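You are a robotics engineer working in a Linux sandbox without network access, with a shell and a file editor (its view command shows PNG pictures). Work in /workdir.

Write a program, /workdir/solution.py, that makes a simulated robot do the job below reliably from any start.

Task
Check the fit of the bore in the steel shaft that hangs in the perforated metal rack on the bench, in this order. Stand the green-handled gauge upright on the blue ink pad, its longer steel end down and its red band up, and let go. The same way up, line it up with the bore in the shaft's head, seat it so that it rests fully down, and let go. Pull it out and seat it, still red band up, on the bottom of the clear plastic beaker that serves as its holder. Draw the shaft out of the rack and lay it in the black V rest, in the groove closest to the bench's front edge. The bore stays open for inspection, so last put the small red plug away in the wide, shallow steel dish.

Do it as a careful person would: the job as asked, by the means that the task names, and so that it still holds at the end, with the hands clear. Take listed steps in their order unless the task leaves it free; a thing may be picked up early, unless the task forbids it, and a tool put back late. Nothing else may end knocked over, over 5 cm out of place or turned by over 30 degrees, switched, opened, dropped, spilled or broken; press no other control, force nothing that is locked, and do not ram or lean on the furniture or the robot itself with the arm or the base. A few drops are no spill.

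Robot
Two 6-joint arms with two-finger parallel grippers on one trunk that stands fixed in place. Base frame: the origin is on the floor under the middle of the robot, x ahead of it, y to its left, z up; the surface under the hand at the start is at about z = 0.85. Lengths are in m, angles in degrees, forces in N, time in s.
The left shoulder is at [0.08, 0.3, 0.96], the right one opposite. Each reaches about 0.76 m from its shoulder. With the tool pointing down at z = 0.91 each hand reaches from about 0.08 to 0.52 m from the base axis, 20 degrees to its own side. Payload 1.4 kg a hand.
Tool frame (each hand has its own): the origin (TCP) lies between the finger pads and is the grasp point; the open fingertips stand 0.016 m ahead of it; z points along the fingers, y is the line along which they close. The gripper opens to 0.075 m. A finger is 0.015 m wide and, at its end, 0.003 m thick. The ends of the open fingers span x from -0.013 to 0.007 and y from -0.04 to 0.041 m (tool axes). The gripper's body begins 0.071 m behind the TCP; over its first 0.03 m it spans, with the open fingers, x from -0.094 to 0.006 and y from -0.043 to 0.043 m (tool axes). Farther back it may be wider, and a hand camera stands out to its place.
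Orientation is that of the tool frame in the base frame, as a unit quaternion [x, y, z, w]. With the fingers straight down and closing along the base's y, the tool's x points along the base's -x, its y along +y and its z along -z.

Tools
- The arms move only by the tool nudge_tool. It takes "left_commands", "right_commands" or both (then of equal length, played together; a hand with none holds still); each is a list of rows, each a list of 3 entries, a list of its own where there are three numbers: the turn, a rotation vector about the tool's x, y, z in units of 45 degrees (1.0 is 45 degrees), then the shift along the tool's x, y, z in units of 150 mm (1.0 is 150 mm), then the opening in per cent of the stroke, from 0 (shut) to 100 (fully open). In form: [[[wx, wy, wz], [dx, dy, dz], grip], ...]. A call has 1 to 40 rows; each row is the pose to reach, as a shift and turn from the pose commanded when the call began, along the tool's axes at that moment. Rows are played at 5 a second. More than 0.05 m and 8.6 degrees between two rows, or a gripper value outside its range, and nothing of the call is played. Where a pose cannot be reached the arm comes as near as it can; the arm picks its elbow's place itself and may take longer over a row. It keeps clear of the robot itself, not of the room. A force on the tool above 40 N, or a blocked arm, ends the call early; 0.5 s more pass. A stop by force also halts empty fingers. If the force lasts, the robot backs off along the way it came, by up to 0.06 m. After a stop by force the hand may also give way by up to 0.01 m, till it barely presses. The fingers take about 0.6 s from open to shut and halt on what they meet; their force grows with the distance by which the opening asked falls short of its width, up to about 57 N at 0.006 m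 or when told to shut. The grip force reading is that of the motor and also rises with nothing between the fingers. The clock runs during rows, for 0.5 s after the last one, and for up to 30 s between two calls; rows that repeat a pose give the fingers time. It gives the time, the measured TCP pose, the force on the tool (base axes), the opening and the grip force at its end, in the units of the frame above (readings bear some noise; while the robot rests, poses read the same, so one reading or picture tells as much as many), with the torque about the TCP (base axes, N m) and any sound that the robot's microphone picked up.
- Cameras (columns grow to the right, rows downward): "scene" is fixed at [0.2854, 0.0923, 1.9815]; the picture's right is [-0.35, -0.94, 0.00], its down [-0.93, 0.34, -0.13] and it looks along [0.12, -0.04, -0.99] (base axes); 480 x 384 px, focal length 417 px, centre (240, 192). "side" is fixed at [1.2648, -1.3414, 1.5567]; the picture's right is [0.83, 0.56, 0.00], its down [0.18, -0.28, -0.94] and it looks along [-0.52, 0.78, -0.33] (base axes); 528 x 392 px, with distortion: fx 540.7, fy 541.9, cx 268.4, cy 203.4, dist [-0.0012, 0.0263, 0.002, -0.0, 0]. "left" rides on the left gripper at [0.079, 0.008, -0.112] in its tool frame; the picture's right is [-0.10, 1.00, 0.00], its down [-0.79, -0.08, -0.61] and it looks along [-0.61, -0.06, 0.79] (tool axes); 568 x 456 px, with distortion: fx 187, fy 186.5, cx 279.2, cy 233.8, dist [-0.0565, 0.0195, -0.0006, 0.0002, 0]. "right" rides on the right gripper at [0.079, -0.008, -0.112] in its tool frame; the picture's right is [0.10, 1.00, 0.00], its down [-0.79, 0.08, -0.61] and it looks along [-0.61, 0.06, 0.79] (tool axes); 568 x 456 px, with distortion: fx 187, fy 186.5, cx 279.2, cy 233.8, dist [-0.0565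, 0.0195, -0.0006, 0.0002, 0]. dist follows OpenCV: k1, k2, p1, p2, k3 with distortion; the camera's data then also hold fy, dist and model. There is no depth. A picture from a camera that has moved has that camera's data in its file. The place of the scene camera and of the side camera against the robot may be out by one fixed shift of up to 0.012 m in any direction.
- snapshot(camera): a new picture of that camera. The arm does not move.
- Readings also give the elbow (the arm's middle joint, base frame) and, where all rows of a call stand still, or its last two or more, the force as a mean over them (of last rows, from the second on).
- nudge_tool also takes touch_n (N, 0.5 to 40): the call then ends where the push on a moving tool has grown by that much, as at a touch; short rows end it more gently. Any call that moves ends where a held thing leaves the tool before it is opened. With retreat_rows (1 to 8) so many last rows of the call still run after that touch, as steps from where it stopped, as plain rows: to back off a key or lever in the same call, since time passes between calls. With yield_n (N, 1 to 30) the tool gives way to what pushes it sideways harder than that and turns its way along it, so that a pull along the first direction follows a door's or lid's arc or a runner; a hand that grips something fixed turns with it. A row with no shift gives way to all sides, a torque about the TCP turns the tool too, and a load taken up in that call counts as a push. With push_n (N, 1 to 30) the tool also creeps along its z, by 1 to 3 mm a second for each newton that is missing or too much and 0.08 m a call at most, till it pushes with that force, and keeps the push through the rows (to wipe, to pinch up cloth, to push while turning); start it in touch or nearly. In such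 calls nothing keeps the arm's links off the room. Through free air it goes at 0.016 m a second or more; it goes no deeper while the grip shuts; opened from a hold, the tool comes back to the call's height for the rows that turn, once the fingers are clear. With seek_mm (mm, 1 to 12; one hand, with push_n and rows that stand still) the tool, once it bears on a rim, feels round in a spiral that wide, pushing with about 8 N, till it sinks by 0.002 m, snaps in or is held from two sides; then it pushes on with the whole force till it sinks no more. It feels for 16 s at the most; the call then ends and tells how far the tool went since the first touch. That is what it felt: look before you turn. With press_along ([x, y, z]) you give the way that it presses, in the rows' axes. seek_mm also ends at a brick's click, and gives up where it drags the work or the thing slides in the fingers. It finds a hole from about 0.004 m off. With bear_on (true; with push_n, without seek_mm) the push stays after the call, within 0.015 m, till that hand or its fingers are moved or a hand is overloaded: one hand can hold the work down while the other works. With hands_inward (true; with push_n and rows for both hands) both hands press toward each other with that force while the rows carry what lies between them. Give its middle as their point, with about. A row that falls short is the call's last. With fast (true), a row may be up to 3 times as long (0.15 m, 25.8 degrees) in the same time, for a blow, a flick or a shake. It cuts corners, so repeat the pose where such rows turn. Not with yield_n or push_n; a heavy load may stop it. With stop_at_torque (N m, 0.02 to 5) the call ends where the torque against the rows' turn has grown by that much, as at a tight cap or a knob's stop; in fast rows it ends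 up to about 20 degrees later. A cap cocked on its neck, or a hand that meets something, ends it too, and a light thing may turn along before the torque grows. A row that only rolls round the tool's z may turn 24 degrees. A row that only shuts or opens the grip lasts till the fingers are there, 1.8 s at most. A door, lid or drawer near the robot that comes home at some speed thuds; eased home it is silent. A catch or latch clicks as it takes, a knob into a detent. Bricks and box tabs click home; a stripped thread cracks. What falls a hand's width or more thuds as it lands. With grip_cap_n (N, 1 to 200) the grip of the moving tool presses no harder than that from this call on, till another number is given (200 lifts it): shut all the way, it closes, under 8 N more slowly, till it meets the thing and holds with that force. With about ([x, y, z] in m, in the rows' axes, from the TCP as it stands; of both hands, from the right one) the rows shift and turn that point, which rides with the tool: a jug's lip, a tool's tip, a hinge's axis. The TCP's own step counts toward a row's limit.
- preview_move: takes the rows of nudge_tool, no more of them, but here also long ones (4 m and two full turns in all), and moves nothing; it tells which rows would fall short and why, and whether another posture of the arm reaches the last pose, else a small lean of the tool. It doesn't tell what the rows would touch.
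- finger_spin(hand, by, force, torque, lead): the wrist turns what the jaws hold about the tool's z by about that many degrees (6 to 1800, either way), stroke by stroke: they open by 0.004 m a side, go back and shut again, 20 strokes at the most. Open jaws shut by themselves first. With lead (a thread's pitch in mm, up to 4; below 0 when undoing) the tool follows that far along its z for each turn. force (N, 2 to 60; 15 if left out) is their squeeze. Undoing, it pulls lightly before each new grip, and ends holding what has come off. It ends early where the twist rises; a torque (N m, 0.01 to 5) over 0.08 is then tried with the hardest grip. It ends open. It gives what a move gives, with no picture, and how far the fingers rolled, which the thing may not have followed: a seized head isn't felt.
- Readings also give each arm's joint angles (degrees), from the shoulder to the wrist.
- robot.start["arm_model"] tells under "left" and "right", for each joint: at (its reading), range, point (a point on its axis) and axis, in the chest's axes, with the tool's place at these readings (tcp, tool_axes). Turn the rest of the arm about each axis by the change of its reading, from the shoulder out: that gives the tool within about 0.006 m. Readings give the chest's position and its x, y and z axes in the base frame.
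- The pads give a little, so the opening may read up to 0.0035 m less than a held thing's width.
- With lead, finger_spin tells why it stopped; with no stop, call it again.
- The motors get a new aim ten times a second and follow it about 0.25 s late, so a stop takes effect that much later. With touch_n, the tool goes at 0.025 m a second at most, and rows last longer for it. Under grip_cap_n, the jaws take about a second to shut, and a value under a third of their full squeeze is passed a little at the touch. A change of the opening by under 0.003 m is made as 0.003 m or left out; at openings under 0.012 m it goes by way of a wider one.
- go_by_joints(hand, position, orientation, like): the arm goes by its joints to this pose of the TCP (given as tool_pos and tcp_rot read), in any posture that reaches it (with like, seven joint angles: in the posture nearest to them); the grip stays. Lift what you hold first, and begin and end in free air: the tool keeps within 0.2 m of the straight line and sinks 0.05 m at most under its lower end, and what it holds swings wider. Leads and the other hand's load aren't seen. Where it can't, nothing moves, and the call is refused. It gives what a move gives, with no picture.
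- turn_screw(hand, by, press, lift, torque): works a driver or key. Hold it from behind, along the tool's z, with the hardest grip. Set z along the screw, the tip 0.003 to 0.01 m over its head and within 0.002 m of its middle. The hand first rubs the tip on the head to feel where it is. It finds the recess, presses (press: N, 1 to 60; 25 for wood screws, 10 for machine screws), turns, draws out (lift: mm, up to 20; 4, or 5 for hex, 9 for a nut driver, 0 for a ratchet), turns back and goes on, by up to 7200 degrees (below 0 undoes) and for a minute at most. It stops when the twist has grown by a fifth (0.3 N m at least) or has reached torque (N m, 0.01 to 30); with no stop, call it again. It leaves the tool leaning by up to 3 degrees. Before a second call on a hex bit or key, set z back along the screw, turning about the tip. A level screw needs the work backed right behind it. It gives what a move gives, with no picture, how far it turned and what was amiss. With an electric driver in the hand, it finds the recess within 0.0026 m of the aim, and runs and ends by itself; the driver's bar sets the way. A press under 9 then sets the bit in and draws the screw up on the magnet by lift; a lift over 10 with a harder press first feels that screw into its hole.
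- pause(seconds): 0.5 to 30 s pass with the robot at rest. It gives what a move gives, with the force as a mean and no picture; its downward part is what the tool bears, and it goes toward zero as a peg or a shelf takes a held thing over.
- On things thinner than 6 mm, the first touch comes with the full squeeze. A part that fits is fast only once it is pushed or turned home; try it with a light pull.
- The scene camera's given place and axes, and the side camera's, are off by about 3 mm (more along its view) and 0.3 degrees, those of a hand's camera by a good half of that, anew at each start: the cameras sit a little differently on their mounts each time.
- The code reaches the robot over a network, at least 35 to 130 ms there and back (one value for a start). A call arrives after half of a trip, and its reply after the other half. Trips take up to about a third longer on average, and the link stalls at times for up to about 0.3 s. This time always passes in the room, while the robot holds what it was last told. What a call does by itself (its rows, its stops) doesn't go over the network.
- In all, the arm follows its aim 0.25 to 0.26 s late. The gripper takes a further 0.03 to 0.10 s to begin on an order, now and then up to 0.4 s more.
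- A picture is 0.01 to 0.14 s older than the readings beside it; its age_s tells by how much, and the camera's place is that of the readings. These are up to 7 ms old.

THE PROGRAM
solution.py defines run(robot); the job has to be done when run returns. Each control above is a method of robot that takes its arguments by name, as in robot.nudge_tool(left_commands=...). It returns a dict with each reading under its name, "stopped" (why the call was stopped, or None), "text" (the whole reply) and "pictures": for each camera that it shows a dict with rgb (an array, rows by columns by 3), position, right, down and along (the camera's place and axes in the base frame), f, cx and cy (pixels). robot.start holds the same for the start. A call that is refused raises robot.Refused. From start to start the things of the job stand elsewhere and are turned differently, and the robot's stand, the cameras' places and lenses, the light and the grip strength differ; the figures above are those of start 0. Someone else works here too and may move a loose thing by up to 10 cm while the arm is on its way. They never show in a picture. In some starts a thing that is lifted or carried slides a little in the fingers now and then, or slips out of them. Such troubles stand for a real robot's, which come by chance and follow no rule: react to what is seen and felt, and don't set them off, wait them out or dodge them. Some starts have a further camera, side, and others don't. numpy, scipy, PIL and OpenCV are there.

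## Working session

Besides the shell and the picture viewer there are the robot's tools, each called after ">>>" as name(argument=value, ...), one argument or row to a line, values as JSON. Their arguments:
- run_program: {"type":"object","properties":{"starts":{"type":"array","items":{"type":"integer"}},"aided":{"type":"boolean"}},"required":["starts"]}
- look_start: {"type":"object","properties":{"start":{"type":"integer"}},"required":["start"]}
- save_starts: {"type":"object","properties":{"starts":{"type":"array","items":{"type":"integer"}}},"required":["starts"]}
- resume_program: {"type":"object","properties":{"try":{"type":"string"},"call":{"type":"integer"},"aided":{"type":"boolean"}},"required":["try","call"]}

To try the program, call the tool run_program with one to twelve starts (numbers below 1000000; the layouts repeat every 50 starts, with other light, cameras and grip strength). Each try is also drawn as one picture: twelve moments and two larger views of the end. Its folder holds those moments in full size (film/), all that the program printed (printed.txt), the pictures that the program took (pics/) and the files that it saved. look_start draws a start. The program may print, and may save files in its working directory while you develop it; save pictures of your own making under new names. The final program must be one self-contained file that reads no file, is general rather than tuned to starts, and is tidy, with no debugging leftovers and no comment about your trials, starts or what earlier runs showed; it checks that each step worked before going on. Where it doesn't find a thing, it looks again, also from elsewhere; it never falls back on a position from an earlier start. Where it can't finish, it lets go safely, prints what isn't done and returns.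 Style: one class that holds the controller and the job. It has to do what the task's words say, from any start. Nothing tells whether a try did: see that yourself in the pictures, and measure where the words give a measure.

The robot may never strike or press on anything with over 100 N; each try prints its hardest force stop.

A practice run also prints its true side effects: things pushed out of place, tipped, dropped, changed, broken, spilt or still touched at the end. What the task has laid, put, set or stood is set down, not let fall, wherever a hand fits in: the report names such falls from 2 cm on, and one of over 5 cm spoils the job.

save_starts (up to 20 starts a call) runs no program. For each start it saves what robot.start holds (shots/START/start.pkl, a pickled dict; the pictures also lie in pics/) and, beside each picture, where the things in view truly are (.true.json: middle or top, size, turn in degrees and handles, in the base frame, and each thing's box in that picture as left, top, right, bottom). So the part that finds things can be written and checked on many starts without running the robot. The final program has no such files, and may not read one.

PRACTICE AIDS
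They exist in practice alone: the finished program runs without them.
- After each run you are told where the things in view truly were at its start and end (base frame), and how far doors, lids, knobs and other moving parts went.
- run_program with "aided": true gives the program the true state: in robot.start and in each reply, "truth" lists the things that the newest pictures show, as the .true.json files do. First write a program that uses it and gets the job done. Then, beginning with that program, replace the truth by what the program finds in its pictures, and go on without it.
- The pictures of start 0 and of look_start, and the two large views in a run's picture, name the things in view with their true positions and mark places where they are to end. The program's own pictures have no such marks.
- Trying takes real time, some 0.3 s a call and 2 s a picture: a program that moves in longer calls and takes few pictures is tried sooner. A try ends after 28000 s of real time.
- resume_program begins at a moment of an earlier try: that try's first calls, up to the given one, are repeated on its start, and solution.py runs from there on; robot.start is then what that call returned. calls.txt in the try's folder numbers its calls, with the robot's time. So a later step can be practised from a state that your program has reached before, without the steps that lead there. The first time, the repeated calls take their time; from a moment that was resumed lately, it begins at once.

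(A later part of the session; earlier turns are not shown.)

```bash
cd /workdir; sed -n 520,1010p solution.py
```

```text
            gain = np.sqrt(1 + np.array([1, 1, 0]) * blur * blur / 1.2, dtype=np.float32)
            layers[blur] = cv2.GaussianBlur(layers[0], (0, 0), blur)[::step, ::step] * gain
        pixels, normals, weights = trace(term, poses)
        seen = sample(layers[blur], pixels / step)
        if normals is None:
            match = seen[..., 2]
        else:
            nx, ny = normals[..., 0], normals[..., 1]
            match = seen[..., 0] * (nx * nx - ny * ny) + seen[..., 1] * 2 * nx * ny
        total, count = total + (match * weights).sum(-1), count + np.maximum(weights, 0).sum(-1)
    return total / count


def terms_of(model, views, pose):
    return [term for view in views for term in model(view, pose) if len(term.points)]


def thinned(terms, count):
    """The same terms with about so many outline points in all."""
    step = 1 + sum(len(term.points) for term in terms) // count
    return [term if term.directions is None else Record(
        view=term.view, kind=term.kind, points=term.points[::step],
        directions=term.directions[::step], weights=term.weights[::step] * step) for term in terms]


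def search(terms, moved, spread, blurs, seed):
    """The parameters, about zero within their spread, at which the terms agree best."""
    random, elite, crowd = np.random.default_rng(seed), 24, 500
    trials = spread * random.standard_normal((4 * crowd, len(spread)))
    trials[0] = 0
    doubt = 1 + sum(np.abs(term.weights).sum() for term in terms)
    for blur in np.repeat(blurs, 2):
        merit = (agreement(terms, moved(trials), blur, doubt)
                 - 0.0025 * ((trials / spread) ** 2).sum(1))
        best = trials[np.argsort(-merit)[:elite]]
        a, b, c, d = random.integers(0, elite, (4, crowd))
        trials = (best[np.minimum(a, b)] + 0.5 * (best[c] - best[d]) * random.random((crowd, 1))
                  + 0.15 * blur / blurs[0] * spread * random.standard_normal((crowd, len(spread)))
                  * random.random((crowd, 1)))
        trials[:elite] = best
    return best[0]


def nearest_edges(edges, pixels, normals, reach):
    """For points of an outline: how far along the normal an edge lies, and how clear it is."""
    steps = np.arange(-reach, reach + 0.01, 0.5)
    slope = sample(edges.slope, pixels[:, None] + normals[:, None] * steps[:, None],
                   cv2.INTER_CUBIC)
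    across = np.abs((slope * normals[:, None]).sum(-1))
    inner = across[:, 1:-1]
    peak = ((inner >= across[:, :-2]) & (inner > across[:, 2:])
            & (inner > 0.88 * length(slope)[:, 1:-1]))
    merit = peak * inner / (inner + 2 * edges.floor) * np.exp(-(steps[1:-1] / reach) ** 2)
    index = merit.argmax(1) + 1
    before, top, after = (across[np.arange(len(index)), index + k] for k in (-1, 0, 1))
    fine = 0.25 * np.clip((before - after) / np.minimum(before - 2 * top + after, -1e-9), -2, 2)
    return steps[index] + fine, (merit.max(1) > 0) * top ** 2 / (top ** 2 + edges.floor ** 2)


def refine(terms, moved, found, spread):
    """Draws the outlines onto the nearest edges; the six-sided green handle gets some leeway."""
    terms = [term for term in terms if term.directions is not None and term.kind != "streak"]
    for reach in (4, 3, 2.5, 2, 2) if terms else ():
        rows, poses = [], moved(found + np.vstack([0 * spread, np.diag(spread / 100)]))
        for term in terms:
            pixels, normals, weights = trace(term, poses)
            slopes = 100 * ((pixels[1:] - pixels[0]) * normals[0]).sum(-1).T
            leeway = (term.kind == "green") * 0.001 * term.view.focal[0] / length(
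                carry(poses[0], term.points) - place(term.view.pose)).mean()
            misses, clear = nearest_edges(field(term.view, term.kind), pixels[0], normals[0],
                                          reach + leeway)
            rows.append((slopes, misses, clear * weights[0] * (np.abs(slopes).max(1) < 200),
                         np.full(len(misses), 0.25 * reach + 2 * leeway)))
        slopes, misses, weights, scales = map(np.concatenate, zip(*rows))
        step = np.zeros(len(spread))
        for _ in range(4):
            trust = weights / (1 + ((misses - slopes @ step) / scales) ** 2)
            step = np.linalg.solve(slopes.T @ (slopes * trust[:, None]) + np.eye(len(spread)),
                                   slopes.T @ (trust * misses) - found / spread)
        found = found + step * spread
    return found


def fit(model, views, guess, pivot, spread, blurs=(3, 2, 1), seed=0):
    """The pose near a guess at which a model fits the views best, and how well it fits there.

    The spread tells how far the thing may be turned about and shifted along the pivot's axes.
    """
    spread = np.maximum(spread, 1e-6)

    def moved(trials):
        return pivot @ twist(trials) @ inverse(pivot) @ guess

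    found = search(thinned(terms_of(model, views, guess), 300), moved, spread, blurs, seed)
    pose = moved(refine(terms_of(model, views, moved(found)), moved, found, spread))
    return pose, agreement(terms_of(model, views, pose), pose[None], 1, 4.0)[0]


def circles(rings, count):
    """Points and tangents on level circles, each given by its height and radius."""
    angle, (height, radius) = np.arange(count) * 2 * np.pi / count, np.transpose(rings)[..., None]
    cos, sin = np.cos(angle) + 0 * radius, np.sin(angle) + 0 * radius
    return (np.stack([radius * cos, radius * sin, height + 0 * cos], -1).reshape(-1, 3),
            np.stack([-sin, cos, 0 * cos], -1).reshape(-1, 3) * np.repeat(radius, count)[:, None]
            * 2 * np.pi / count)


def strokes(lines, step):
    """Points and steps along straight lines, given as pairs of ends."""
    points, steps = [np.zeros((0, 3))], [np.zeros((0, 3))]
    for first, last in np.reshape(lines, (-1, 2, 3)):
        count = max(1, int(round(length(last - first) / step)))
        points.append(first + np.outer((np.arange(count) + 0.5) / count, last - first))
        steps.append(np.tile((last - first) / count, (count, 1)))
    return np.vstack(points), np.vstack(steps)


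def rectangle(half_x, half_y, height):
    corners = np.array([(1, 1, 1), (-1, 1, 1), (-1, -1, 1), (1, -1, 1)]) * [half_x, half_y, height]
    return np.stack([corners, np.roll(corners, -1, 0)], 1)


def flanks(sections, eye, sides=(1, -1), step=0.003):
    """Lines along round sections as seen from a point; sides 1 and -1 bound them."""
    lines = []
    for bottom, top, lower, upper in sections:
        share = (lower + (upper - lower) * (eye[2] - bottom) / (top - bottom)) / length(eye[:2])
        for side in sides if abs(share) < 1 else ():
            spin = turn("z", np.arctan2(eye[1], eye[0]) + side * np.arccos(share))
            lines.append(carry(spin, np.array([(lower, 0, bottom), (upper, 0, top)])))
    return strokes(lines, step)


def contour(sections, eye):
    """The rims and flanks of round sections, as seen from a point in their frame."""
    rings = [ring for bottom, top, lower, upper in sections
             for ring in ((bottom, lower), (top, upper))]
    count = 16 + int(800 * max(radius for _, radius in rings))
    return [np.vstack(part) for part in zip(circles(rings, count), flanks(sections, eye))]


def blocked(view, points, solids, way=1):
    """Whether the line of sight passes through solids before points (way 1) or behind (-1)."""
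    rays = place(view.pose) - points
    shares = np.minimum(np.geomspace(0.001, 0.3, 30) / length(rays)[:, None], 1)
    along = points[:, None] + way * rays[:, None] * shares[..., None]
    return distance_to(solids, along).min(1) < -0.0003


def term_of(view, pose, kind, points, steps, weights, screens, backdrops=()):
    """What a view can show of an outline (with steps along it) or of spots (steps None).

    Points behind the screens or before the backdrops are left out, and an outline counts by
    its length in the picture.
    """
    points = np.asarray(points, float)
    placed = carry(pose, points)
    pixels = project(view, placed)
    weights = weights * np.ones(len(points))
    if steps is not None:
        weights *= np.minimum(length(project(view, carry(pose, points + steps)) - pixels) / 4, 1.5)
    shown = sample(view.free, pixels[None], cv2.INTER_NEAREST)[0] > 0
    shown[shown] = ~(blocked(view, placed[shown], screens)
                     | blocked(view, placed[shown], backdrops, -1))
    return Record(view=view, kind=kind, points=points[shown], weights=weights[shown],
                  directions=None if steps is None else (steps / length(steps)[:, None])[shown])


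def rack_model(holes):
    """The rims of the rack's holes, the slots in its shelf, and its front edges."""
    low, high = holes.min(0) - RACK_MARGIN, holes.max(0) + RACK_MARGIN
    rim, round_steps = circles([(0, HOLE_RADIUS)], 24)
    slot, square_steps = strokes(rectangle(SLOT_HALF, SLOT_HALF, RACK_SHELF - RACK_TOP), 0.006)
    front, front_steps = strokes([[(low[0], y, z - 0.003) for y in (low[1], high[1])]
                                  for z in (RACK_TOP, RACK_SHELF)], 0.01)
    points = np.vstack([(holes[:, None] + np.vstack([rim, slot])).reshape(-1, 3), front])
    steps = np.vstack([np.tile(np.vstack([round_steps, square_steps]), (len(holes), 1)),
                       front_steps])

    def model(view, pose):
        rays = place(view.pose) - points
        crossing = points + rays * (RACK_TOP - points[:, 2:]) / np.maximum(rays[:, 2:], 1e-3)
        covered = ((crossing > low - 0.003) & (crossing < high + 0.003))[:, :2].all(1)
        shown = np.where(points[:, 2] < RACK_TOP - 0.01, ~covered, rays[:, 2] > 0.015)
        steep = np.minimum(1, 4 * np.abs(rays[:, 2]) / length(rays))
        return [term_of(view, pose, "all", points[shown], steps[shown], steep[shown], [])]
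    return model


def thing_terms(name, view, pose, screens):
    """What a view shows of a thing, apart from what the screens hide.

    The shiny shaft shows streaks along its length, which dim the edges of its steps.
    """
    eye = place(inverse(pose) @ view.pose)
    own = solids_of(name, pose) if len(SHAPES.get(name, ())) > 1 else []
    steel = [own[index] for index in OUTLINES[name]["all"]] if name == "gauge" else []
    terms = []
    for kind, spots in SPOTS.get(name, {}).items():
        points, weights = np.array(spots)[:, :3], np.array(spots)[:, 3]
        sizes = np.minimum(0.003 * view.focal[0] / length(points - eye), 3)
        terms.append(term_of(view, pose, kind, points, None, weights * sizes, screens + steel))
    if name == "pad":
        outline = strokes(rectangle(PAD_SIZE[0] / 2, PAD_SIZE[1] / 2, PAD_TOP), 0.005)
        rim = strokes(rectangle(0.054, 0.035, 0.006) + PAD_LID, 0.01)
        return terms + [term_of(view, pose, "blue", *outline, 1, screens),
                        term_of(view, pose, "all", *rim, 1, screens)]
    if name == "rest":
        return terms + [term_of(view, pose, "dark", *strokes(rest_lines(eye), 0.006), 1, screens)]
    for kind, chosen in OUTLINES[name].items():
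        backdrops = [own[index] for index in chosen] if kind in ("red", "green") else []
        points, steps = contour([SHAPES[name][index] for index in chosen], eye)
        dim = (name == "shaft") * (steps[:, 2] == 0) * (np.abs(points[:, 2] - 0.088) < 0.087)
        terms.append(term_of(view, pose, kind, points, steps, 1 - 0.75 * dim, screens + own,
                             backdrops))
    if name == "shaft":
        streaks = flanks(SHAPES[name][:4], eye, np.linspace(-0.56, 0.56, 5), 0.005)
        terms.append(term_of(view, pose, "streak", *streaks, 0.5, screens + own))
        points, steps = circles(BORE_MOUTH, 32)
        shown = ((points[:, :2] @ eye[:2] > 0) == (np.arange(64) >= 32)) & (eye[2] > points[:, 2])
        terms.append(term_of(view, pose, "dark", points[shown], steps[shown], 1.5, screens))
    return terms


def new_spots(view, pose, weight):
    """The spots at which a fallen shaft makes the fixed camera's picture look new."""
    return term_of(view, pose, "new", np.array(SHAFT_SPOTS["new"])[:, :3], None, weight, [])


def rest_lines(eye):
    """The outline of the V rest's two rows of blocks: the near foot and the far grooves."""
    lines = []
    for y, height in REST_ROWS:
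        near = np.sign(eye[1] - y) * BLOCK_THICKNESS / 2
        lines.append([(-0.029, y + near, 0.004), (2 * GROOVE_PITCH + 0.029, y + near, 0.004)])
        for x, side in zip(*combinations(np.arange(3) * GROOVE_PITCH, (-1, 1))):
            lines.append([(x, y - near, height - GROOVE_DEPTH),
                          (x + side * GROOVE_DEPTH, y - near, height)])
    return lines


def find_rack(view):
    """The middles of the rack's holes as the fixed camera sees them, and how clear they are."""
    step = 0.0025
    xs, ys = np.arange(0.4, 1.25, step), np.arange(-0.6, 0.7, step)
    centres = np.c_[(*combinations(xs, ys), np.full(len(xs) * len(ys), RACK_TOP))]
    rim, steps = circles([(0, HOLE_RADIUS)], 12)
    term = Record(view=view, kind="all", points=rim, directions=steps * 100, weights=1.0)
    shown = sample(view.free, project(view, centres.reshape(len(xs), -1, 3)), cv2.INTER_NEAREST)
    merit = (agreement([term], shift(centres), 0.8, 2.0).reshape(len(xs), -1) - 0.15) * shown
    grid = np.c_[tuple(combinations(*map(range, RACK_GRID)))] * HOLE_PITCH
    cells = np.rint(grid / step).astype(int)
    rows, columns = merit.shape - cells.max(0)
    total = sum(merit[i:i + rows, j:j + columns] for i, j in cells)
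    i, j = np.unravel_index(total.argmax(), total.shape)
    return np.c_[grid + [xs[i], ys[j]], np.full(len(grid), RACK_TOP)], total.max()


def sight_rack(view, holes, pivot, spread):
    """The camera's pose at which the rack fits a view, and how well it fits."""
    model, blurs = rack_model(holes), (5, 3, 2, 1, 0.6)
    motion, _ = max((fit(model, [view], np.eye(4), shift(pivot), spread, blurs, seed)
                     for seed in range(4)), key=lambda found: found[1])
    pose = inverse(motion) @ view.pose
    moved = Record(**{**vars(view), "pose": pose})
    motion, quality = fit(model, [moved], np.eye(4), shift(pivot), spread / 2)
    return inverse(motion) @ pose, quality


def resting(x, y, yaw, posture, level=BENCH):
    """The poses of a thing that rests in a posture with its middle over x, y."""
    return shift(np.stack(np.broadcast_arrays(x, y, level), -1)) @ turn("z", yaw) @ posture


def scour(name, views, posture, level, count=4):
    """The poses at which a thing most likely rests in a posture on a level.

    The shaft has no colour to go by, so it is sought where the fixed camera's picture is new.
    """
    lying = abs(posture[2, 2]) < 0.5
    step, yaws = (0.01, np.arange(0, 360, 20) * DEG) if lying or name == "pad" else (0.005, [0])
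    x, y, yaw = combinations(*(np.arange(low, high, step) for low, high in WORK_AREA.T), yaws)
    poses, merit = resting(x, y, yaw, posture, level), 0.0
    views, shades = (views[:1], SHAFT_SPOTS) if name == "shaft" else (views, SPOTS.get(name, {}))
    terms = [Record(kind=kind, points=np.array(spots)[:, :3], directions=None,
                    weights=np.array(spots)[:, 3]) for kind, spots in shades.items()]
    if name not in SPOTS:
        points, steps = contour(SHAPES[name], place(inverse(posture) @ shift([0, 1e-3, 1])))
        chosen = np.abs(steps @ posture[2, :3]) < 0.5 * length(steps)
        chosen = np.flatnonzero(chosen)[::chosen.sum() // 40]
        terms.append(Record(kind=next(iter(OUTLINES[name])), points=points[chosen], weights=1.0,
                            directions=(steps / length(steps)[:, None])[chosen]))
    for view in views:
        shown = [Record(view=view, **vars(term)) for term in terms]
        merit += np.maximum(agreement(shown, poses, 1, 4.0), 0) ** 2
    found = []
    for _ in range(count):
        best = merit.argmax()
        found.append(poses[best])
        alike = np.cos(yaw - yaw[best]) > 0.9 if name == "shaft" else True
        merit[alike & (np.hypot(x - x[best], y - y[best]) < 0.02)] = 0
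    return found


class Setback(Exception):
    """A step went wrong; the job looks at the bench again and takes it up afresh."""


class BoreCheck:
    """The controller of both arms, and the job."""

    def __init__(self, robot):
        self.robot = robot
        self.readings = robot.start
        self.troubles = Setback, robot.Refused, ValueError, LookupError, cv2.error
        self.random = np.random.default_rng(0)
        self.holes = self.edge = self.earlier_scene = self.beaker_home = None
        self.scene_fix = np.eye(4)
        self.things = {}
        self.seats = {}
        self.unseen = set()
        self.done = set()
        self.setbacks = 0
        self.arms = {}
        chest = np.array(robot.start["chest position"])
        for hand, side in HANDS.items():
            arm = self.arms[hand] = Record(
                foot=shift(chest + [0.06, 0.3 * side, 0]), error=ERROR_MEAN.copy(), sightings=[],
                bias=np.zeros(6), drag=np.zeros(6), weight=0.0, centre=np.eye(4), opening=STROKE,
                load=None, way_out=None, strain_limit=STRAIN_LIMIT)
            arm.aim, arm.command = self.read_joints(hand), self.read_pose(hand)

    # Where the arms are.

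    def read_pose(self, hand):
        """The tool's pose as the motors tell it."""
        pose = shift(self.readings[hand + "_tool_pos"])
        pose[:3, :3] = Rotation.from_quat(self.readings[hand + "_tcp_rot"]).as_matrix()
        return pose

    def read_joints(self, hand):
        return solve_joints(inverse(self.arms[hand].foot) @ self.read_pose(hand))

    def pose_at(self, hand, joints, error=None):
        """The tool's true pose at these joint readings."""
        error = self.arms[hand].error if error is None else error
        return shift(error[6:9]) @ self.arms[hand].foot @ links(joints + error[:6])[-1]

    def tool(self, hand):
        return self.pose_at(hand, self.read_joints(hand))

    def joints_for(self, hand, pose):
        """The joint readings at which the tool truly has this pose."""
        arm = self.arms[hand]
        return solve_joints(inverse(shift(arm.error[6:9]) @ arm.foot) @ pose) - arm.error[:6]

    def gap(self, hand):
        return self.readings[hand + "_finger_gap"]

    # Moving.

    def command_for(self, hand, joints, bias, drag, weight):
        """The poses to ask for, so that the soft joints come to rest at these angles.

        The drag tells, from -1 to 1, which way each joint has turned last.
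        """
        frames = links(joints)
        axes = np.stack([frame[..., :3, k] for frame, k in zip(frames, (2, 1, 1, 1, 0, 2))], -2)
        centre = place(frames[-1] @ self.arms[hand].centre)
        levers = np.stack([centre - place(frame) for frame in frames[:6]], -2)
        sag = np.cross(axes, levers)[..., 2] * np.asarray(weight)[..., None] / JOINT_STIFFNESS
        lead = bias + sag + drag * (JOINT_DRAG + LOAD_DRAG * np.abs(sag))
        return self.arms[hand].foot @ links(within_range(joints + lead))[-1]

    def strain(self, hand, joints, weight):
        """How far the tool truly hangs off its command."""
        command = self.command_for(hand, joints, self.arms[hand].bias, 0, weight)
        return length(place(command) - place(self.pose_at(hand, joints)))

    def adopt_pose(self, hand):
        """Makes the arm stay where it is."""
        arm = self.arms[hand]
        arm.aim, arm.bias, arm.drag = self.read_joints(hand), np.zeros(6), np.zeros(6)
        self.move({hand: [arm.aim]}, hops=True)

    def call(self, control, commands, **arguments):
        """Works one of the robot's controls, which leaves the hands with these commands.

        An early stop, or a hand that has lost its load, is a setback.
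        """
        reply = getattr(self.robot, control)(**arguments)
        if "left_tool_pos" in reply:
            self.readings = reply
        stop = reply.get("stopped") or next((key for key in reply if "out of reach" in key), "")
        for hand, command in commands.items():
            self.arms[hand].command = self.read_pose(hand) if stop else command
            if "blocked" in stop:
                self.arms[hand].strain_limit *= 0.9
                self.arms[hand].weight *= 0.75
        if stop:
            raise Setback(f"a move ended early: {stop}")
        for hand, arm in self.arms.items():
            if arm.load and self.gap(hand) < EMPTY_GAP:
                raise Setback(f"the {arm.load.name} has left the {hand} hand")
        return reply

    def hop(self, hand, command):
        """Commands one pose outright, or by rows where the robot declines that."""
        try:
            self.call("go_by_joints", {hand: command}, hand=hand, position=place(command).tolist(),
                      orientation=Rotation.from_matrix(command[:3, :3]).as_quat().tolist(),
                      like=list(self.readings[hand + "_joint angles"]))
        except self.robot.Refused:
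            self.nudge({hand: between(self.arms[hand].command, command, 3)})

    def nudge(self, plans):
        """Commands rows of poses, and the fingers' opening, for one hand or both."""
        rows = {hand + "_commands": [[(row[:3] / (45 * DEG)).tolist(), (row[3:] / 0.15).tolist(),
                                      float(100 * self.arms[hand].opening / STROKE)]
                                     for row in untwist(inverse(self.arms[hand].command) @ poses)]
                for hand, poses in plans.items()}
        self.call("nudge_tool", {hand: poses[-1] for hand, poses in plans.items()}, **rows)

    def move(self, paths, weights=None, hops=False):
        """Plays rows of joint angles, while the weight that each hand bears changes evenly.

        Rows of nudge_tool take a large strain for a blocked arm, the sooner if the tool hardly
        moves, so there the arm hops.
        """
        count, plans = max(map(len, paths.values())), {}
        for hand, path in paths.items():
            arm = self.arms[hand]
            if slack(np.array(path)).min() < -3 * DEG:
                raise Setback(f"the {hand} arm can't reach")
            path = within_range(np.vstack([path] + [path[-1]] * (count - len(path))))
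            biases, drags = [], []
            for step in np.diff(np.vstack([arm.aim, path]), axis=0):
                arm.drag = np.clip(arm.drag + step / (0.25 * DEG), -1, 1)
                arm.bias = arm.bias * np.exp(-np.abs(step) / (15 * DEG))
                biases.append(arm.bias)
                drags.append(arm.drag)
            loads = np.linspace(arm.weight, (weights or {}).get(hand, arm.weight), count + 1)
            plans[hand] = self.command_for(hand, path, np.array(biases), np.array(drags), loads[1:])
            way = length(place(self.pose_at(hand, path[-1]) - self.pose_at(hand, arm.aim)))
            limit = arm.strain_limit * (0.55 if way < 0.01 and len(paths) == 1 else 1)
            hops = hops or self.strain(hand, path, loads[-1]).max() > limit
            arm.aim, arm.weight = path[-1], loads[-1]
        if hops:
            for row, hand in itertools.product(range(count), plans):
                self.hop(hand, plans[hand][row])
        else:
            for first in range(0, count, 40):
                self.nudge({hand: poses[first:first + 40] for hand, poses in plans.items()})

    def pace(self, hand, path, speed):
        """Rows along a way of joint angles, eased at both ends, at a speed in m/s at most."""
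        path = np.vstack([self.arms[hand].aim, path])
        marks = np.linspace(0, len(path) - 1, 12 * len(path) - 11)
        path = np.column_stack([np.interp(marks, range(len(path)), column) for column in path.T])
        poses = links(path)[-1]
        steps = untwist(inverse(poses[:-1]) @ poses[1:])
        turning = np.maximum(length(steps[:, :3]), np.abs(np.diff(path, axis=0)).max(1))
        rows = np.r_[0, np.cumsum(np.maximum(length(steps[:, 3:]) / (speed / 5),
                                             turning / min(5.5 * DEG, speed * 0.9)) + 1e-9)]
        count = int(np.ceil(rows[-1])) + (2 if rows[-1] > 2 else 0)
        ease = np.minimum(1, np.minimum(np.arange(1, count + 1), np.arange(count, 0, -1)) / 3)
        marks = np.cumsum(ease) / ease.sum() * rows[-1]
        return np.column_stack([np.interp(marks, rows, column) for column in path.T])

    def glide(self, hand, poses, speed=0.05):
        """Takes the tool through one or more poses on straight lines."""
        poses = [self.pose_at(hand, self.arms[hand].aim), *np.reshape(poses, (-1, 4, 4))]
        path = self.joints_for(hand, np.vstack([between(first, last, 8)
                                                for first, last in zip(poses, poses[1:])]))
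        self.move({hand: self.pace(hand, path, speed)})

    def bear(self, weights, rows=5):
        """Lets hands take up or give up weight, in newtons, where they are."""
        self.move({hand: [self.arms[hand].aim] * rows for hand in weights}, weights)

    def miss(self, hand):
        """How far the tool rests from where it was sent."""
        return place(self.tool(hand)) - place(self.pose_at(hand, self.arms[hand].aim))

    def settle(self, hand, across=0.0015, height=0.004, tries=6):
        """Corrects the command in free air until the tool rests where it was sent."""
        arm = self.arms[hand]
        for _ in range(tries):
            miss, joints = self.miss(hand), self.read_joints(hand)
            if length(miss[:2]) < across and abs(miss[2]) < height:
                return
```

```bash
cd /workdir; sed -n 1010,1500p solution.py
```

```text
                return
            goal, arm.aim = arm.aim, joints
            arm.bias = arm.bias + 0.6 * np.clip(goal - joints, -2 * DEG, 2 * DEG)
            self.move({hand: [goal] * 2})

    def open_to(self, hand, opening):
        """Sets the fingers' opening and gives them time."""
        self.arms[hand].opening = opening
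        self.nudge({hand: np.array([self.arms[hand].command] * 3)})

    # Keeping clear.

    def obstacles(self, ignore=()):
        """The furniture, and the things that no hand holds."""
        solids = [box((-1, -2, 0), (2, 2, BENCH)), box((-1, -0.15, 0), (0.13, 0.15, 3)),
                  box((-1, -0.5, 0), (0.13, 0.5, 0.92))]
        if self.holes is None:
            return solids + [box((0.5, -2, 0), (2, 2, 1.05))]
        (front, right, _), (back, left, _) = self.holes.min(0), self.holes.max(0)
        solids += [box((front - 0.057, right - 0.06, 0), (back + 0.06, left + 0.06, RACK_TOP)),
                   box((front - 0.057, right - 0.085, 0), (back, right, BENCH + 0.012)),
                   box((front - 0.075, left + 0.07, 0), (2, 2, 0.96)),
                   box((front + 0.02, left + 0.09, 0), (2, 2, 1.5)),
                   box((front + 0.18, -2, 0), (2, right, 1.0))]
        held = [arm.load.name for arm in self.arms.values() if arm.load]
        for name, pose in self.things.items():
            if name not in held and name not in ignore:
                solids += solids_of(name, pose)
        return solids

    def balls(self, hand, joints, gap, load=None):
        arm = self.arms[hand]
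        if load:
            load = balls_of(load.name, inverse(load.grip))
        centres, radii = arm_balls(joints + arm.error[:6], gap, load)
        return centres + place(arm.foot) + arm.error[6:9], radii

    def resting_balls(self, hand, laden=False):
        """The balls that cover an arm where it is now."""
        load = self.arms[hand].load if laden else None
        return self.balls(hand, self.read_joints(hand), self.gap(hand), load)

    def clearance(self, hand, joints, gap, solids, load=None, other=True):
        """The room that an arm has at each set of joint angles.

        The fingertips need less, and the beaker, which tips at a touch, needs twice as much.
        """
        centres, radii = self.balls(hand, joints, gap, load)
        beaker = solids_of("beaker", self.things["beaker"]) if "beaker" in self.things else []
        room = np.minimum(distance_to(solids, centres), (distance_to(beaker, centres) + radii) / 2)
        if other:
            others = self.resting_balls(OTHER[hand], other == "laden")
            room = np.minimum(room, apart(centres, *others))
        return ((room - radii) / np.clip(radii / 0.009, 0.3, 1)).min(-1)

    def route(self, hand, goal):
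        """Joint angles that lead round all obstacles to the goal.

        The room has to grow on the way from either end: at once, or else after some grace.
        """
        arm, solids = self.arms[hand], self.obstacles()

        def room(joints):
            return self.clearance(hand, joints, self.gap(hand), solids, arm.load, "laden")

        ends = np.array([arm.aim, goal])
        at_ends = room(ends) - 0.003

        def free(joints):
            way = np.maximum(np.abs(joints[:, None] - ends).max(-1) - grace, 0)
            return room(joints) > np.minimum((at_ends + 0.06 * way).min(1), 0.025)

        for grace, scatter in itertools.product((0.0, 0.15, 0.4, 0.8), (0.2, 0.35, 0.5)):
            share = np.clip(self.random.uniform(-0.3, 1.3, (120, 1)), 0, 1)
            nodes = ends[0] + share * (ends[1] - ends[0]) + scatter * self.random.random((120, 1)) \
                * (self.random.standard_normal((120, 6)) * 0.7 + [0, -1, -0.7, 0.7, 0, 0])
            nodes = nodes[slack(nodes) > 0]
            nodes = np.vstack([ends, nodes[free(nodes)]])
            spans = length((nodes[:, None] - nodes) * [1, 1, 0.8, 0.5, 0.4, 0.25])
            queue, reached = [(0.0, 0.0, (0,))], set()
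            while queue:
                _, cost, path = heapq.heappop(queue)
                if path[-1] in reached:
                    continue
                if len(path) > 1:
                    first, last = nodes[list(path[-2:])]
                    count = 2 + int(np.abs(last - first).max() / (1.5 * DEG))
                    if not free(np.linspace(first, last, count)).all():
                        continue
                if path[-1] == 1:
                    return nodes[list(path[1:])]
                reached.add(path[-1])
                for node in set(range(len(nodes))) - reached:
                    further = cost + spans[path[-1], node] + 0.05
                    heapq.heappush(queue, (further + spans[node, 1], further, path + (node,)))
        raise Setback(f"the {hand} arm has no free way")

    def travel(self, hand, pose):
        """Takes the tool to a pose by a free way."""
        speed = 0.1 if self.arms[hand].load else 0.16
        self.move({hand: self.pace(hand, self.route(hand, self.joints_for(hand, pose)), speed)})

    def park(self, hand):
        side = HANDS[hand]
        pose = aim([0.28, 0.56 * side, 1.15], 50 * DEG * side, 45 * DEG)
        if length(place(self.tool(hand)) - place(pose)) > 0.04:
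            self.travel(hand, pose)

    # Looking.

    def look(self, camera):
        """A new picture, with the camera's true pose as far as it is known."""
        view = new_view(self.call("snapshot", {}, camera=camera)["pictures"][camera])
        view.camera = camera
        if camera in HANDS:
            view.joints = self.read_joints(camera)
            view.mount = inverse(self.arms[camera].foot @ links(view.joints)[-1]) @ view.pose
            view.pose = self.arms[camera].mount = view.mount
            for side in (1, -1):
                finger = (FINGER_HULL + [0, self.gap(camera) / 2, 0]) * [1, side, 1]
                cv2.fillConvexPoly(view.free, cv2.convexHull(
                    project(view, finger).astype(np.int32)), 0)
            view.free[int(project(view, np.array(BODY_EDGE))[1]):] = 0
            view.pose = self.camera_pose(view, self.arms[camera].error)
        else:
            view.pose, view.earlier = self.scene_fix @ view.pose, self.earlier_scene
        for hand in set(HANDS) - {camera}:
            centres, radii = self.resting_balls(hand)
            for centre, radius in zip(centres, radii):
                pixels = project(view, centre + 1.25 * radius * SPHERE)
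                if np.abs(pixels).max() < 9999:
                    cv2.fillConvexPoly(view.free, cv2.convexHull(pixels.astype(np.int32)), 0)
        for hand, arm in self.arms.items():
            if arm.load:
                self.things[arm.load.name] = self.tool(hand) @ inverse(arm.load.grip)
        return view

    def camera_pose(self, view, error):
        return self.pose_at(view.camera, view.joints, error) @ view.mount @ twist(error[9:])

    def sight(self, view):
        """Fixes a hand's view on the rack's holes and calibrates that arm with it."""
        arm = self.arms[view.camera]
        spread = np.r_[[DEG] * 3, [0.004] * 3] * (3.0, 1.5, 0.7)[min(len(arm.sightings), 2)]
        pivot = place(self.pose_at(view.camera, view.joints))
        pose, quality = sight_rack(view, self.holes, pivot, spread)
        if quality < 0.3:
            return False
        view.pose = pose
        arm.sightings = arm.sightings[-7:] + [
            Record(camera=view.camera, joints=view.joints, mount=view.mount, pose=pose)]

        def misses(error):
            return np.concatenate(
                [untwist(inverse(seen.pose) @ self.camera_pose(seen, error)) / SIGHTING_SPREAD
                 for seen in arm.sightings] + [(error - ERROR_MEAN) / ERROR_SPREAD])
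        arm.error = least_squares(misses, arm.error, x_scale=ERROR_SPREAD, loss="soft_l1",
                                  f_scale=2).x
        return True

    def wake(self):
        """Raises both hands and swings them aside."""
        self.move({hand: self.pace(hand, self.joints_for(
            hand, lift(np.linspace(0.01, 0.08, 8)) @ self.tool(hand)), 0.1) for hand in HANDS})
        for waypoint in ([0.36, 0.3, 1.1, 0], [0.28, 0.56, 1.15, 50 * DEG]):
            self.move({hand: self.pace(hand, [self.joints_for(hand, aim(
                np.multiply(waypoint[:3], [1, side, 1]), waypoint[3] * side, 45 * DEG))], 0.16)
                for hand, side in HANDS.items()})

    def fix_frame(self):
        """Finds the rack and calibrates the fixed camera on it."""
        view = self.look("scene")
        holes, _ = find_rack(view)
        pose, quality = sight_rack(view, holes, place(view.pose), SCENE_SPREAD)
        if quality < 0.2:
            raise Setback("the rack isn't seen")
        self.holes, self.scene_fix = holes, pose @ inverse(view.pose)
        self.edge, self.earlier_scene = holes[0, 0] - BENCH_FRONT, view.rgb

    def note_scene(self):
        """Keeps a picture of the bench, against which a fallen shaft would stand out as new."""
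        for hand in HANDS:
            self.park(hand)
        self.earlier_scene = self.look("scene").rgb

    def tour(self, hand):
        """Shows a hand's camera the bench and the rack from several sides, new ones each time."""
        side, arm = HANDS[hand], self.arms[hand]
        foot = place(arm.foot)
        bearing = np.arctan2(*(self.holes[:6].mean(0) + [0.08, 0, 0] - foot)[1::-1])
        scatter = np.array([0, 0, 10, 12, 0, 0]) * bool(arm.sightings)
        views, arm.opening = [], STROKE
        for stop in CALIBRATION_STOPS:
            reach, height, swing, yaw, pitch, roll = stop + scatter * self.random.uniform(-1, 1, 6)
            swing = bearing + side * swing * DEG
            point = [foot[0] + reach * np.cos(swing), foot[1] + reach * np.sin(swing), height]
            pose = aim(point, swing + side * yaw * DEG, pitch * DEG, side * roll * DEG)
            joints = self.joints_for(hand, pose)
            if slack(joints) > 0 and self.clearance(hand, joints, STROKE, self.obstacles(),
                                                    other="laden") > 0.02:
                self.travel(hand, pose)
                self.move({hand: [arm.aim]})
                views.append(self.look(hand))
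                self.sight(views[-1])
        self.park(hand)
        return views

    # Finding things.

    def model_of(self, name):
        """A thing's model, without what the rack and the other things hide of it."""
        low, high = self.holes.min(0) - RACK_MARGIN, self.holes.max(0) + RACK_MARGIN
        screens = [box((*low[:2], 0), (*high[:2], RACK_SHELF))]
        for other, pose in self.things.items():
            if other not in (name, "pad", "rest"):
                screens += solids_of(other, pose)

        def model(view, pose):
            underside = RACK_TOP - 0.007 if view.pose[2, 3] < RACK_TOP else RACK_SHELF
            return thing_terms(name, view, pose, screens + [box((*low[:2], underside), high)])
        return model

    def track(self, name, views, spread, pivot=None, least=0.0):
        """Corrects a thing's pose within a spread of turns and shifts, and tells how well it fits.

        A fit that is uncertain, or no better than the least asked, changes nothing and gives 0.
        """
        pose = self.things[name]
        pivot = middle_of(name, pose) if pivot is None else pivot
        pose, quality = fit(self.model_of(name), views, pose, pivot,
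                            np.multiply(spread, SPREAD_UNITS))
        if quality <= max(CERTAINTY[name], least):
            return 0.0
        self.things[name] = pose
        return quality

    def target(self, kind):
        return site_at(kind, self.things[SEATS[kind].bearer] @ SEATS[kind].pose)

    def seats_for(self, name):
        return [kind for thing, kind, _ in STEPS
                if thing == name and SEATS[kind].bearer in self.things]

    def seat_of(self, name):
        """The kind of place where a thing rests, as its pose tells."""
        pose = self.things[name]
        for kind in self.seats_for(name):
            seat = self.target(kind).path[0]
            offset = place(pose) - place(seat)
            tilt = np.arccos(np.clip(axis_of(pose) @ axis_of(seat), -1, 1)) / DEG
            if np.less([length(offset[:2]), abs(offset[2]), tilt], SEATS[kind].room).all():
                return kind
        return "rack" if name == "shaft" and pose[2, 2] > 0.9 else "bench"

    def guesses(self, name, views):
        """Lists of poses that a thing may have, each with a spread and whether it is likely."""
        if name in self.things:
            yield [self.things[name]], resting_spread(name, self.things[name]), True
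        if name == "shaft":
            poses, model = shift(self.holes - [0, 0, SHAPES[name][5][0]]), self.model_of(name)
            merits = [agreement(terms_of(model, views, pose), pose[None], 1, 4.0)[0]
                      for pose in poses]
            yield poses[np.argsort(merits)[-2:]], (0, 0, 0, 1, 1, 0), True
            if self.seats.get(name, "rack") == "rack":
                return
        else:
            posture = POSTURES["gauge"][0] if name == "gauge" else np.eye(4)
            turning = 10 * (name in ("gauge", "pad"))
            poses = scour(name, views, posture, BENCH)
            poses += [poses[0] @ turn("z", np.pi)] * (name == "pad")
            yield poses, (0, 0, turning, 4, 4, 0), True
        for kind in self.seats_for(name):
            seat = self.target(kind).path[:1]
            yield seat, (4, 4, 0, 5, 5, 2), True
            if kind == "beaker":
                yield seat @ turn("z", np.arange(8) * 45 * DEG) @ LEANING, (5, 5, 0, 5, 5, 2), True
        fallen = [pose for level, posture in itertools.product(LEVELS, POSTURES.get(name, ()))
                  for pose in scour(name, views, posture, level, 6 if name == "shaft" else 3)]
        if name == "shaft":
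            fallen += scour(name, views, PROPPED, LEVELS[0], 8)
            fallen += [self.target(kind).path[0] for kind in self.seats_for(name)]
            pose = self.home_in(views, fallen)
            if agreement([new_spots(views[0], pose, 2)], pose[None], 1, 4.0)[0] > NEWNESS:
                yield pose @ lift(np.arange(-4, 5) * 0.005), (3, 3, 3, 3, 3, 3), False
        else:
            yield fallen, (7, 7, 8, 6, 6, 7), False

    def home_in(self, views, poses):
        """The fallen shaft's pose, drawn from guesses onto what is new, then onto its outline."""
        outline = self.model_of("shaft")

        def model(view, pose):
            terms = outline(view, pose)
            return terms + [new_spots(view, pose, weight)] if view.camera == "scene" else terms

        def evidence(pose):
            terms = terms_of(model, views, pose)
            return sum(agreement([term for term in terms if (term.kind == "new") == new],
                                 pose[None], 1, 40.0)[0] * share
                       for new, share in ((False, 1), (True, weight / 40)))

        spread = np.multiply((8, 8, 0, 7, 7, 14), SPREAD_UNITS)
        for seed, (count, weight) in enumerate(HOMING_ROUNDS):
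            poses = [fit(model, views, pose, pose @ lift(0.09), spread, seed=seed)[0]
                     for pose in poses]
            poses = sorted(poses, key=evidence, reverse=True)[:count]
        return poses[0]

    def in_rack(self, pose):
        """Whether a pose of the V rest would put one of its rows into the rack."""
        low, high = self.holes.min(0) - RACK_MARGIN, self.holes.max(0) + RACK_MARGIN
        rows = carry(pose, np.array([(GROOVE_PITCH, y, 0) for y, _ in REST_ROWS]))
        return ((low < rows) & (rows < high))[:, :2].all(1).any()

    def locate(self, name, views):
        """Searches the pictures for a thing: its likeliest pose, and whether that is sure.

        For a thing that has been lost or missed, every guess is tried.
        """
        model, best, found, sure = self.model_of(name), 0.0, None, False
        for view in views:
            view.fields.clear()
        for poses, spread, likely in self.guesses(name, views):
            for guess in poses:
                pose, quality = fit(model, views, guess, middle_of(name, guess),
                                    np.multiply(spread, SPREAD_UNITS))
                if quality > best + 0.02 * sure and not (name == "rest" and self.in_rack(pose)):
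                    best, found, sure = quality, pose, likely and quality > 1.3 * CERTAINTY[name]
            if sure and self.seats.get(name) != "unknown":
                break
        return found, sure

    def survey(self):
        """Looks the bench over and finds the things; a step whose work is undone is open again."""
        if self.holes is None:
            self.fix_frame()
        views, doubts = [self.look("scene")], {}
        for hand, arm in self.arms.items():
            if not arm.load:
                views += self.tour(hand)
        loose = [name for name in CERTAINTY if not self.holder(name)]
        for name in loose:
            pose, sure = self.locate(name, views)
            if sure:
                self.things[name] = pose
            else:
                poses = [guess for guess in (self.things.get(name), pose) if guess is not None]
                doubts[name] = poses[::-1] if self.seats.get(name) == "unknown" else poses
        self.unseen = {name for name in doubts if not self.find_among(name, doubts[name])}
        for name in set(loose) - self.unseen:
            if self.seat_of(name) != self.seats.get(name):
                self.done.discard(self.seats.get(name))
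                self.seats[name] = self.seat_of(name)

    def find_among(self, name, poses):
        """Whether a closer look finds a thing at one of some poses; else the first one stands."""
        for pose in poses:
            self.things[name] = pose
            if self.look_closer(name, resting_spread(name, pose)):
                return True
            self.things[name] = poses[0]
        return False

    def anchor(self, view, name):
        """Corrects a view's pose so that it shows a thing just where that is known to be."""
        pose = self.things[name]
        if not self.track(name, [view], (0.1, 0.1, 0, 4, 4, 3), least=0.27):
            return False
        view.pose = pose @ inverse(self.things[name]) @ view.pose
        self.things[name] = pose
        return True

    def watch(self, hand, point, dips, along, floor=BENCH):
        """Pictures a point from above with an empty hand, best along a line; [] if it can't."""
        yaw, dip, far, roll, aside = combinations(
            np.arange(-150, 151, 10) * DEG, np.multiply(dips, DEG),
            (0.12, 0.15, 0.2, 0.27, 0.35, 0.45), np.arange(-180, 1, 30) * DEG,
            (-32 * DEG, -18 * DEG))
        cameras = aim(point, yaw, dip, roll) @ lift(-far) @ turn("x", aside)
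        poses = cameras @ inverse(self.arms[hand].mount)
        joints = self.joints_for(hand, poses)
        ends = place(lift([[0.0], [0.06]])) + point
        rays = ends + (place(cameras) - ends) * np.linspace(0.05 / far, 1, 8)[:, None, :, None]
        hidden = (apart(rays, *self.resting_balls(OTHER[hand])).min(0) < 0.012).mean(0)
        merit = (np.abs(axis_of(aim(point, yaw, 0)) @ along) / length(along) - 2 * far - hidden
                 + 0.03 * self.setbacks * self.random.random(len(far)))
        order = np.argsort(-merit)
        order = order[slack(joints[order]) > 4 * DEG]
        solids = self.obstacles() + [box((-2, -2, 0), (2, 2, floor))]
        room = self.clearance(hand, joints[order], self.gap(hand), solids, other="laden")
        if not (room > 0.035).any():
            return []
        self.travel(hand, poses[order[room > 0.035][0]])
        self.move({hand: [self.arms[hand].aim]})
        return [self.look(hand)]

    def look_closer(self, name, spread):
        """Whether an empty hand, the nearer one first, finds a thing where it should be."""
        point = place(middle_of(name, self.things[name]))
        for hand in sorted(HANDS, key=lambda hand: -HANDS[hand] * point[1]):
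            if not self.arms[hand].load:
                if not self.arms[OTHER[hand]].load:
                    self.park(OTHER[hand])
                views = self.watch(hand, point, (35, 50, 65), point - place(self.arms[hand].foot),
                                   BENCH + 0.13)
                self.park(hand)
                if views and self.track(name, views, spread):
                    return True
        return False

    def confirm(self, name, views, spread):
        """Finds a thing where it should be; if the views don't show it, a hand looks closer."""
        if not (self.track(name, views, spread) or self.look_closer(name, spread)):
            raise Setback(f"the {name} isn't where it should be")

    # Choosing grips.

    def stances(self, hand, name, grips, site, limit=3000):
        """The ways in which a hand can serve a site, cheapest first.

        Each is a grip's number, that grip spun about the thing's axis, and a cost.
        """
        number, spin = combinations(np.flatnonzero(np.isfinite(grips.cost)),
                                    np.arange(0, 360, GRIP_STEPS[name][1]) * DEG)
        holds = turn("z", spin) @ grips.poses[number]
        poses = np.concatenate([[site.path[0] @ holds @ lift(-BACK_OFF)],
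                                site.path[:, None] @ holds])
        joints = self.joints_for(hand, poses)
        spare = slack(joints).min(0)
        swing = np.abs(np.diff(joints, axis=0)).max((0, 2))
        lever = length((place(poses[1]) - place(site.path[0] @ lift(WEIGHTS[name][1])))[:, :2])
        way = length((joints[-1] - self.arms[hand].aim)[:, 3:]) * grips.held[number]
        cost = (site.cost + (8 * DEG / np.maximum(spare - 1.5 * DEG, 0.2 * spare)) ** 2
                + (swing / (30 * DEG)) ** 2 + (poses[1, :, 2, 1] / 0.5) ** 2 + (lever / 0.048) ** 4
                + 0.3 * (joints[1, :, 4] / (60 * DEG)) ** 2 + 0.4 * (way / (90 * DEG)) ** 2)
        if site.kind == "bore":
            cost += np.maximum(grips.lean[number] / (30 * DEG) - 1, 0)
        solids = self.obstacles(ignore=[name])
        chosen = np.flatnonzero((spare > 0) & (swing < 45 * DEG))
        tips = carry(poses[1, chosen], np.array([(-0.003, 0, 0.012), (-0.044, 0, -0.1)]))
        chosen = chosen[distance_to(solids, tips).min(1) > 0.001]
        chosen = chosen[np.argsort((cost + grips.cost[number])[chosen])[:limit]]
        joints = joints[:, chosen]
        gap = np.minimum(grips.width[number[chosen]] + site.spare, STROKE)
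        room = np.minimum(
            self.clearance(hand, joints[[0, 1, -1]], gap, solids, other=False).min(0),
            self.clearance(hand, joints[1], gap, solids_of(name, site.path[0]), other=False)
            + grips.held[number[chosen]])
        tightness = 1 / np.maximum(room, 1e-4)
        cost = cost[chosen] + (0.012 * tightness) ** 2 + (0.007 * tightness) ** 4
        order = np.argsort(cost)
        order = order[room[order] > 0.0005]
        return Record(number=number[chosen][order], holds=holds[chosen][order], cost=cost[order],
                      joints=joints[:, order], gap=gap[order])

    def best_stances(self, hand, name, grips, sites):
        """For each grip the cheapest stance at any of the sites, and the costs of these."""
        best, costs = {}, np.full(len(grips.cost), np.inf)
        for site in sites:
            found = self.stances(hand, name, grips, site)
            for number, first in zip(*np.unique(found.number, return_index=True)):
                if found.cost[first] < costs[number]:
                    costs[number] = found.cost[first]
                    best[number] = stance_of(hand, site, grips, found, first)
        return best, costs

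    def present_grip(self, hand):
        """A list of grips that holds just the one which a hand has."""
        load = self.arms[hand].load
        return Record(poses=load.grip[None], width=np.array([load.width]), cost=np.zeros(1),
                      height=load.grip[2, 3:], lean=np.array([load.lean]), held=np.ones(1, bool))

    def cheapest(self, hand, sites):
        """The best stance in which a hand can bring its load to any of the sites, if any."""
        name = self.arms[hand].load.name
        return self.best_stances(hand, name, self.present_grip(hand), sites)[0].get(0)

    def least_cost(self, name, site):
        """What it costs to serve a site with the best grip of either hand."""
        grips = grips_of(name)
        return min((grips.cost + self.best_stances(hand, name, grips, [site])[1]).min()
                   for hand in HANDS)

    def holder(self, name):
        return next((hand for hand, arm in self.arms.items()
                     if arm.load and arm.load.name == name), None)

    def sources(self, hand, name):
        """The sites that stand for the place where a thing rests now."""
        if self.seats[name] == "rack":
            return rack_sites(self.things[name], place(self.arms[hand].foot))
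```

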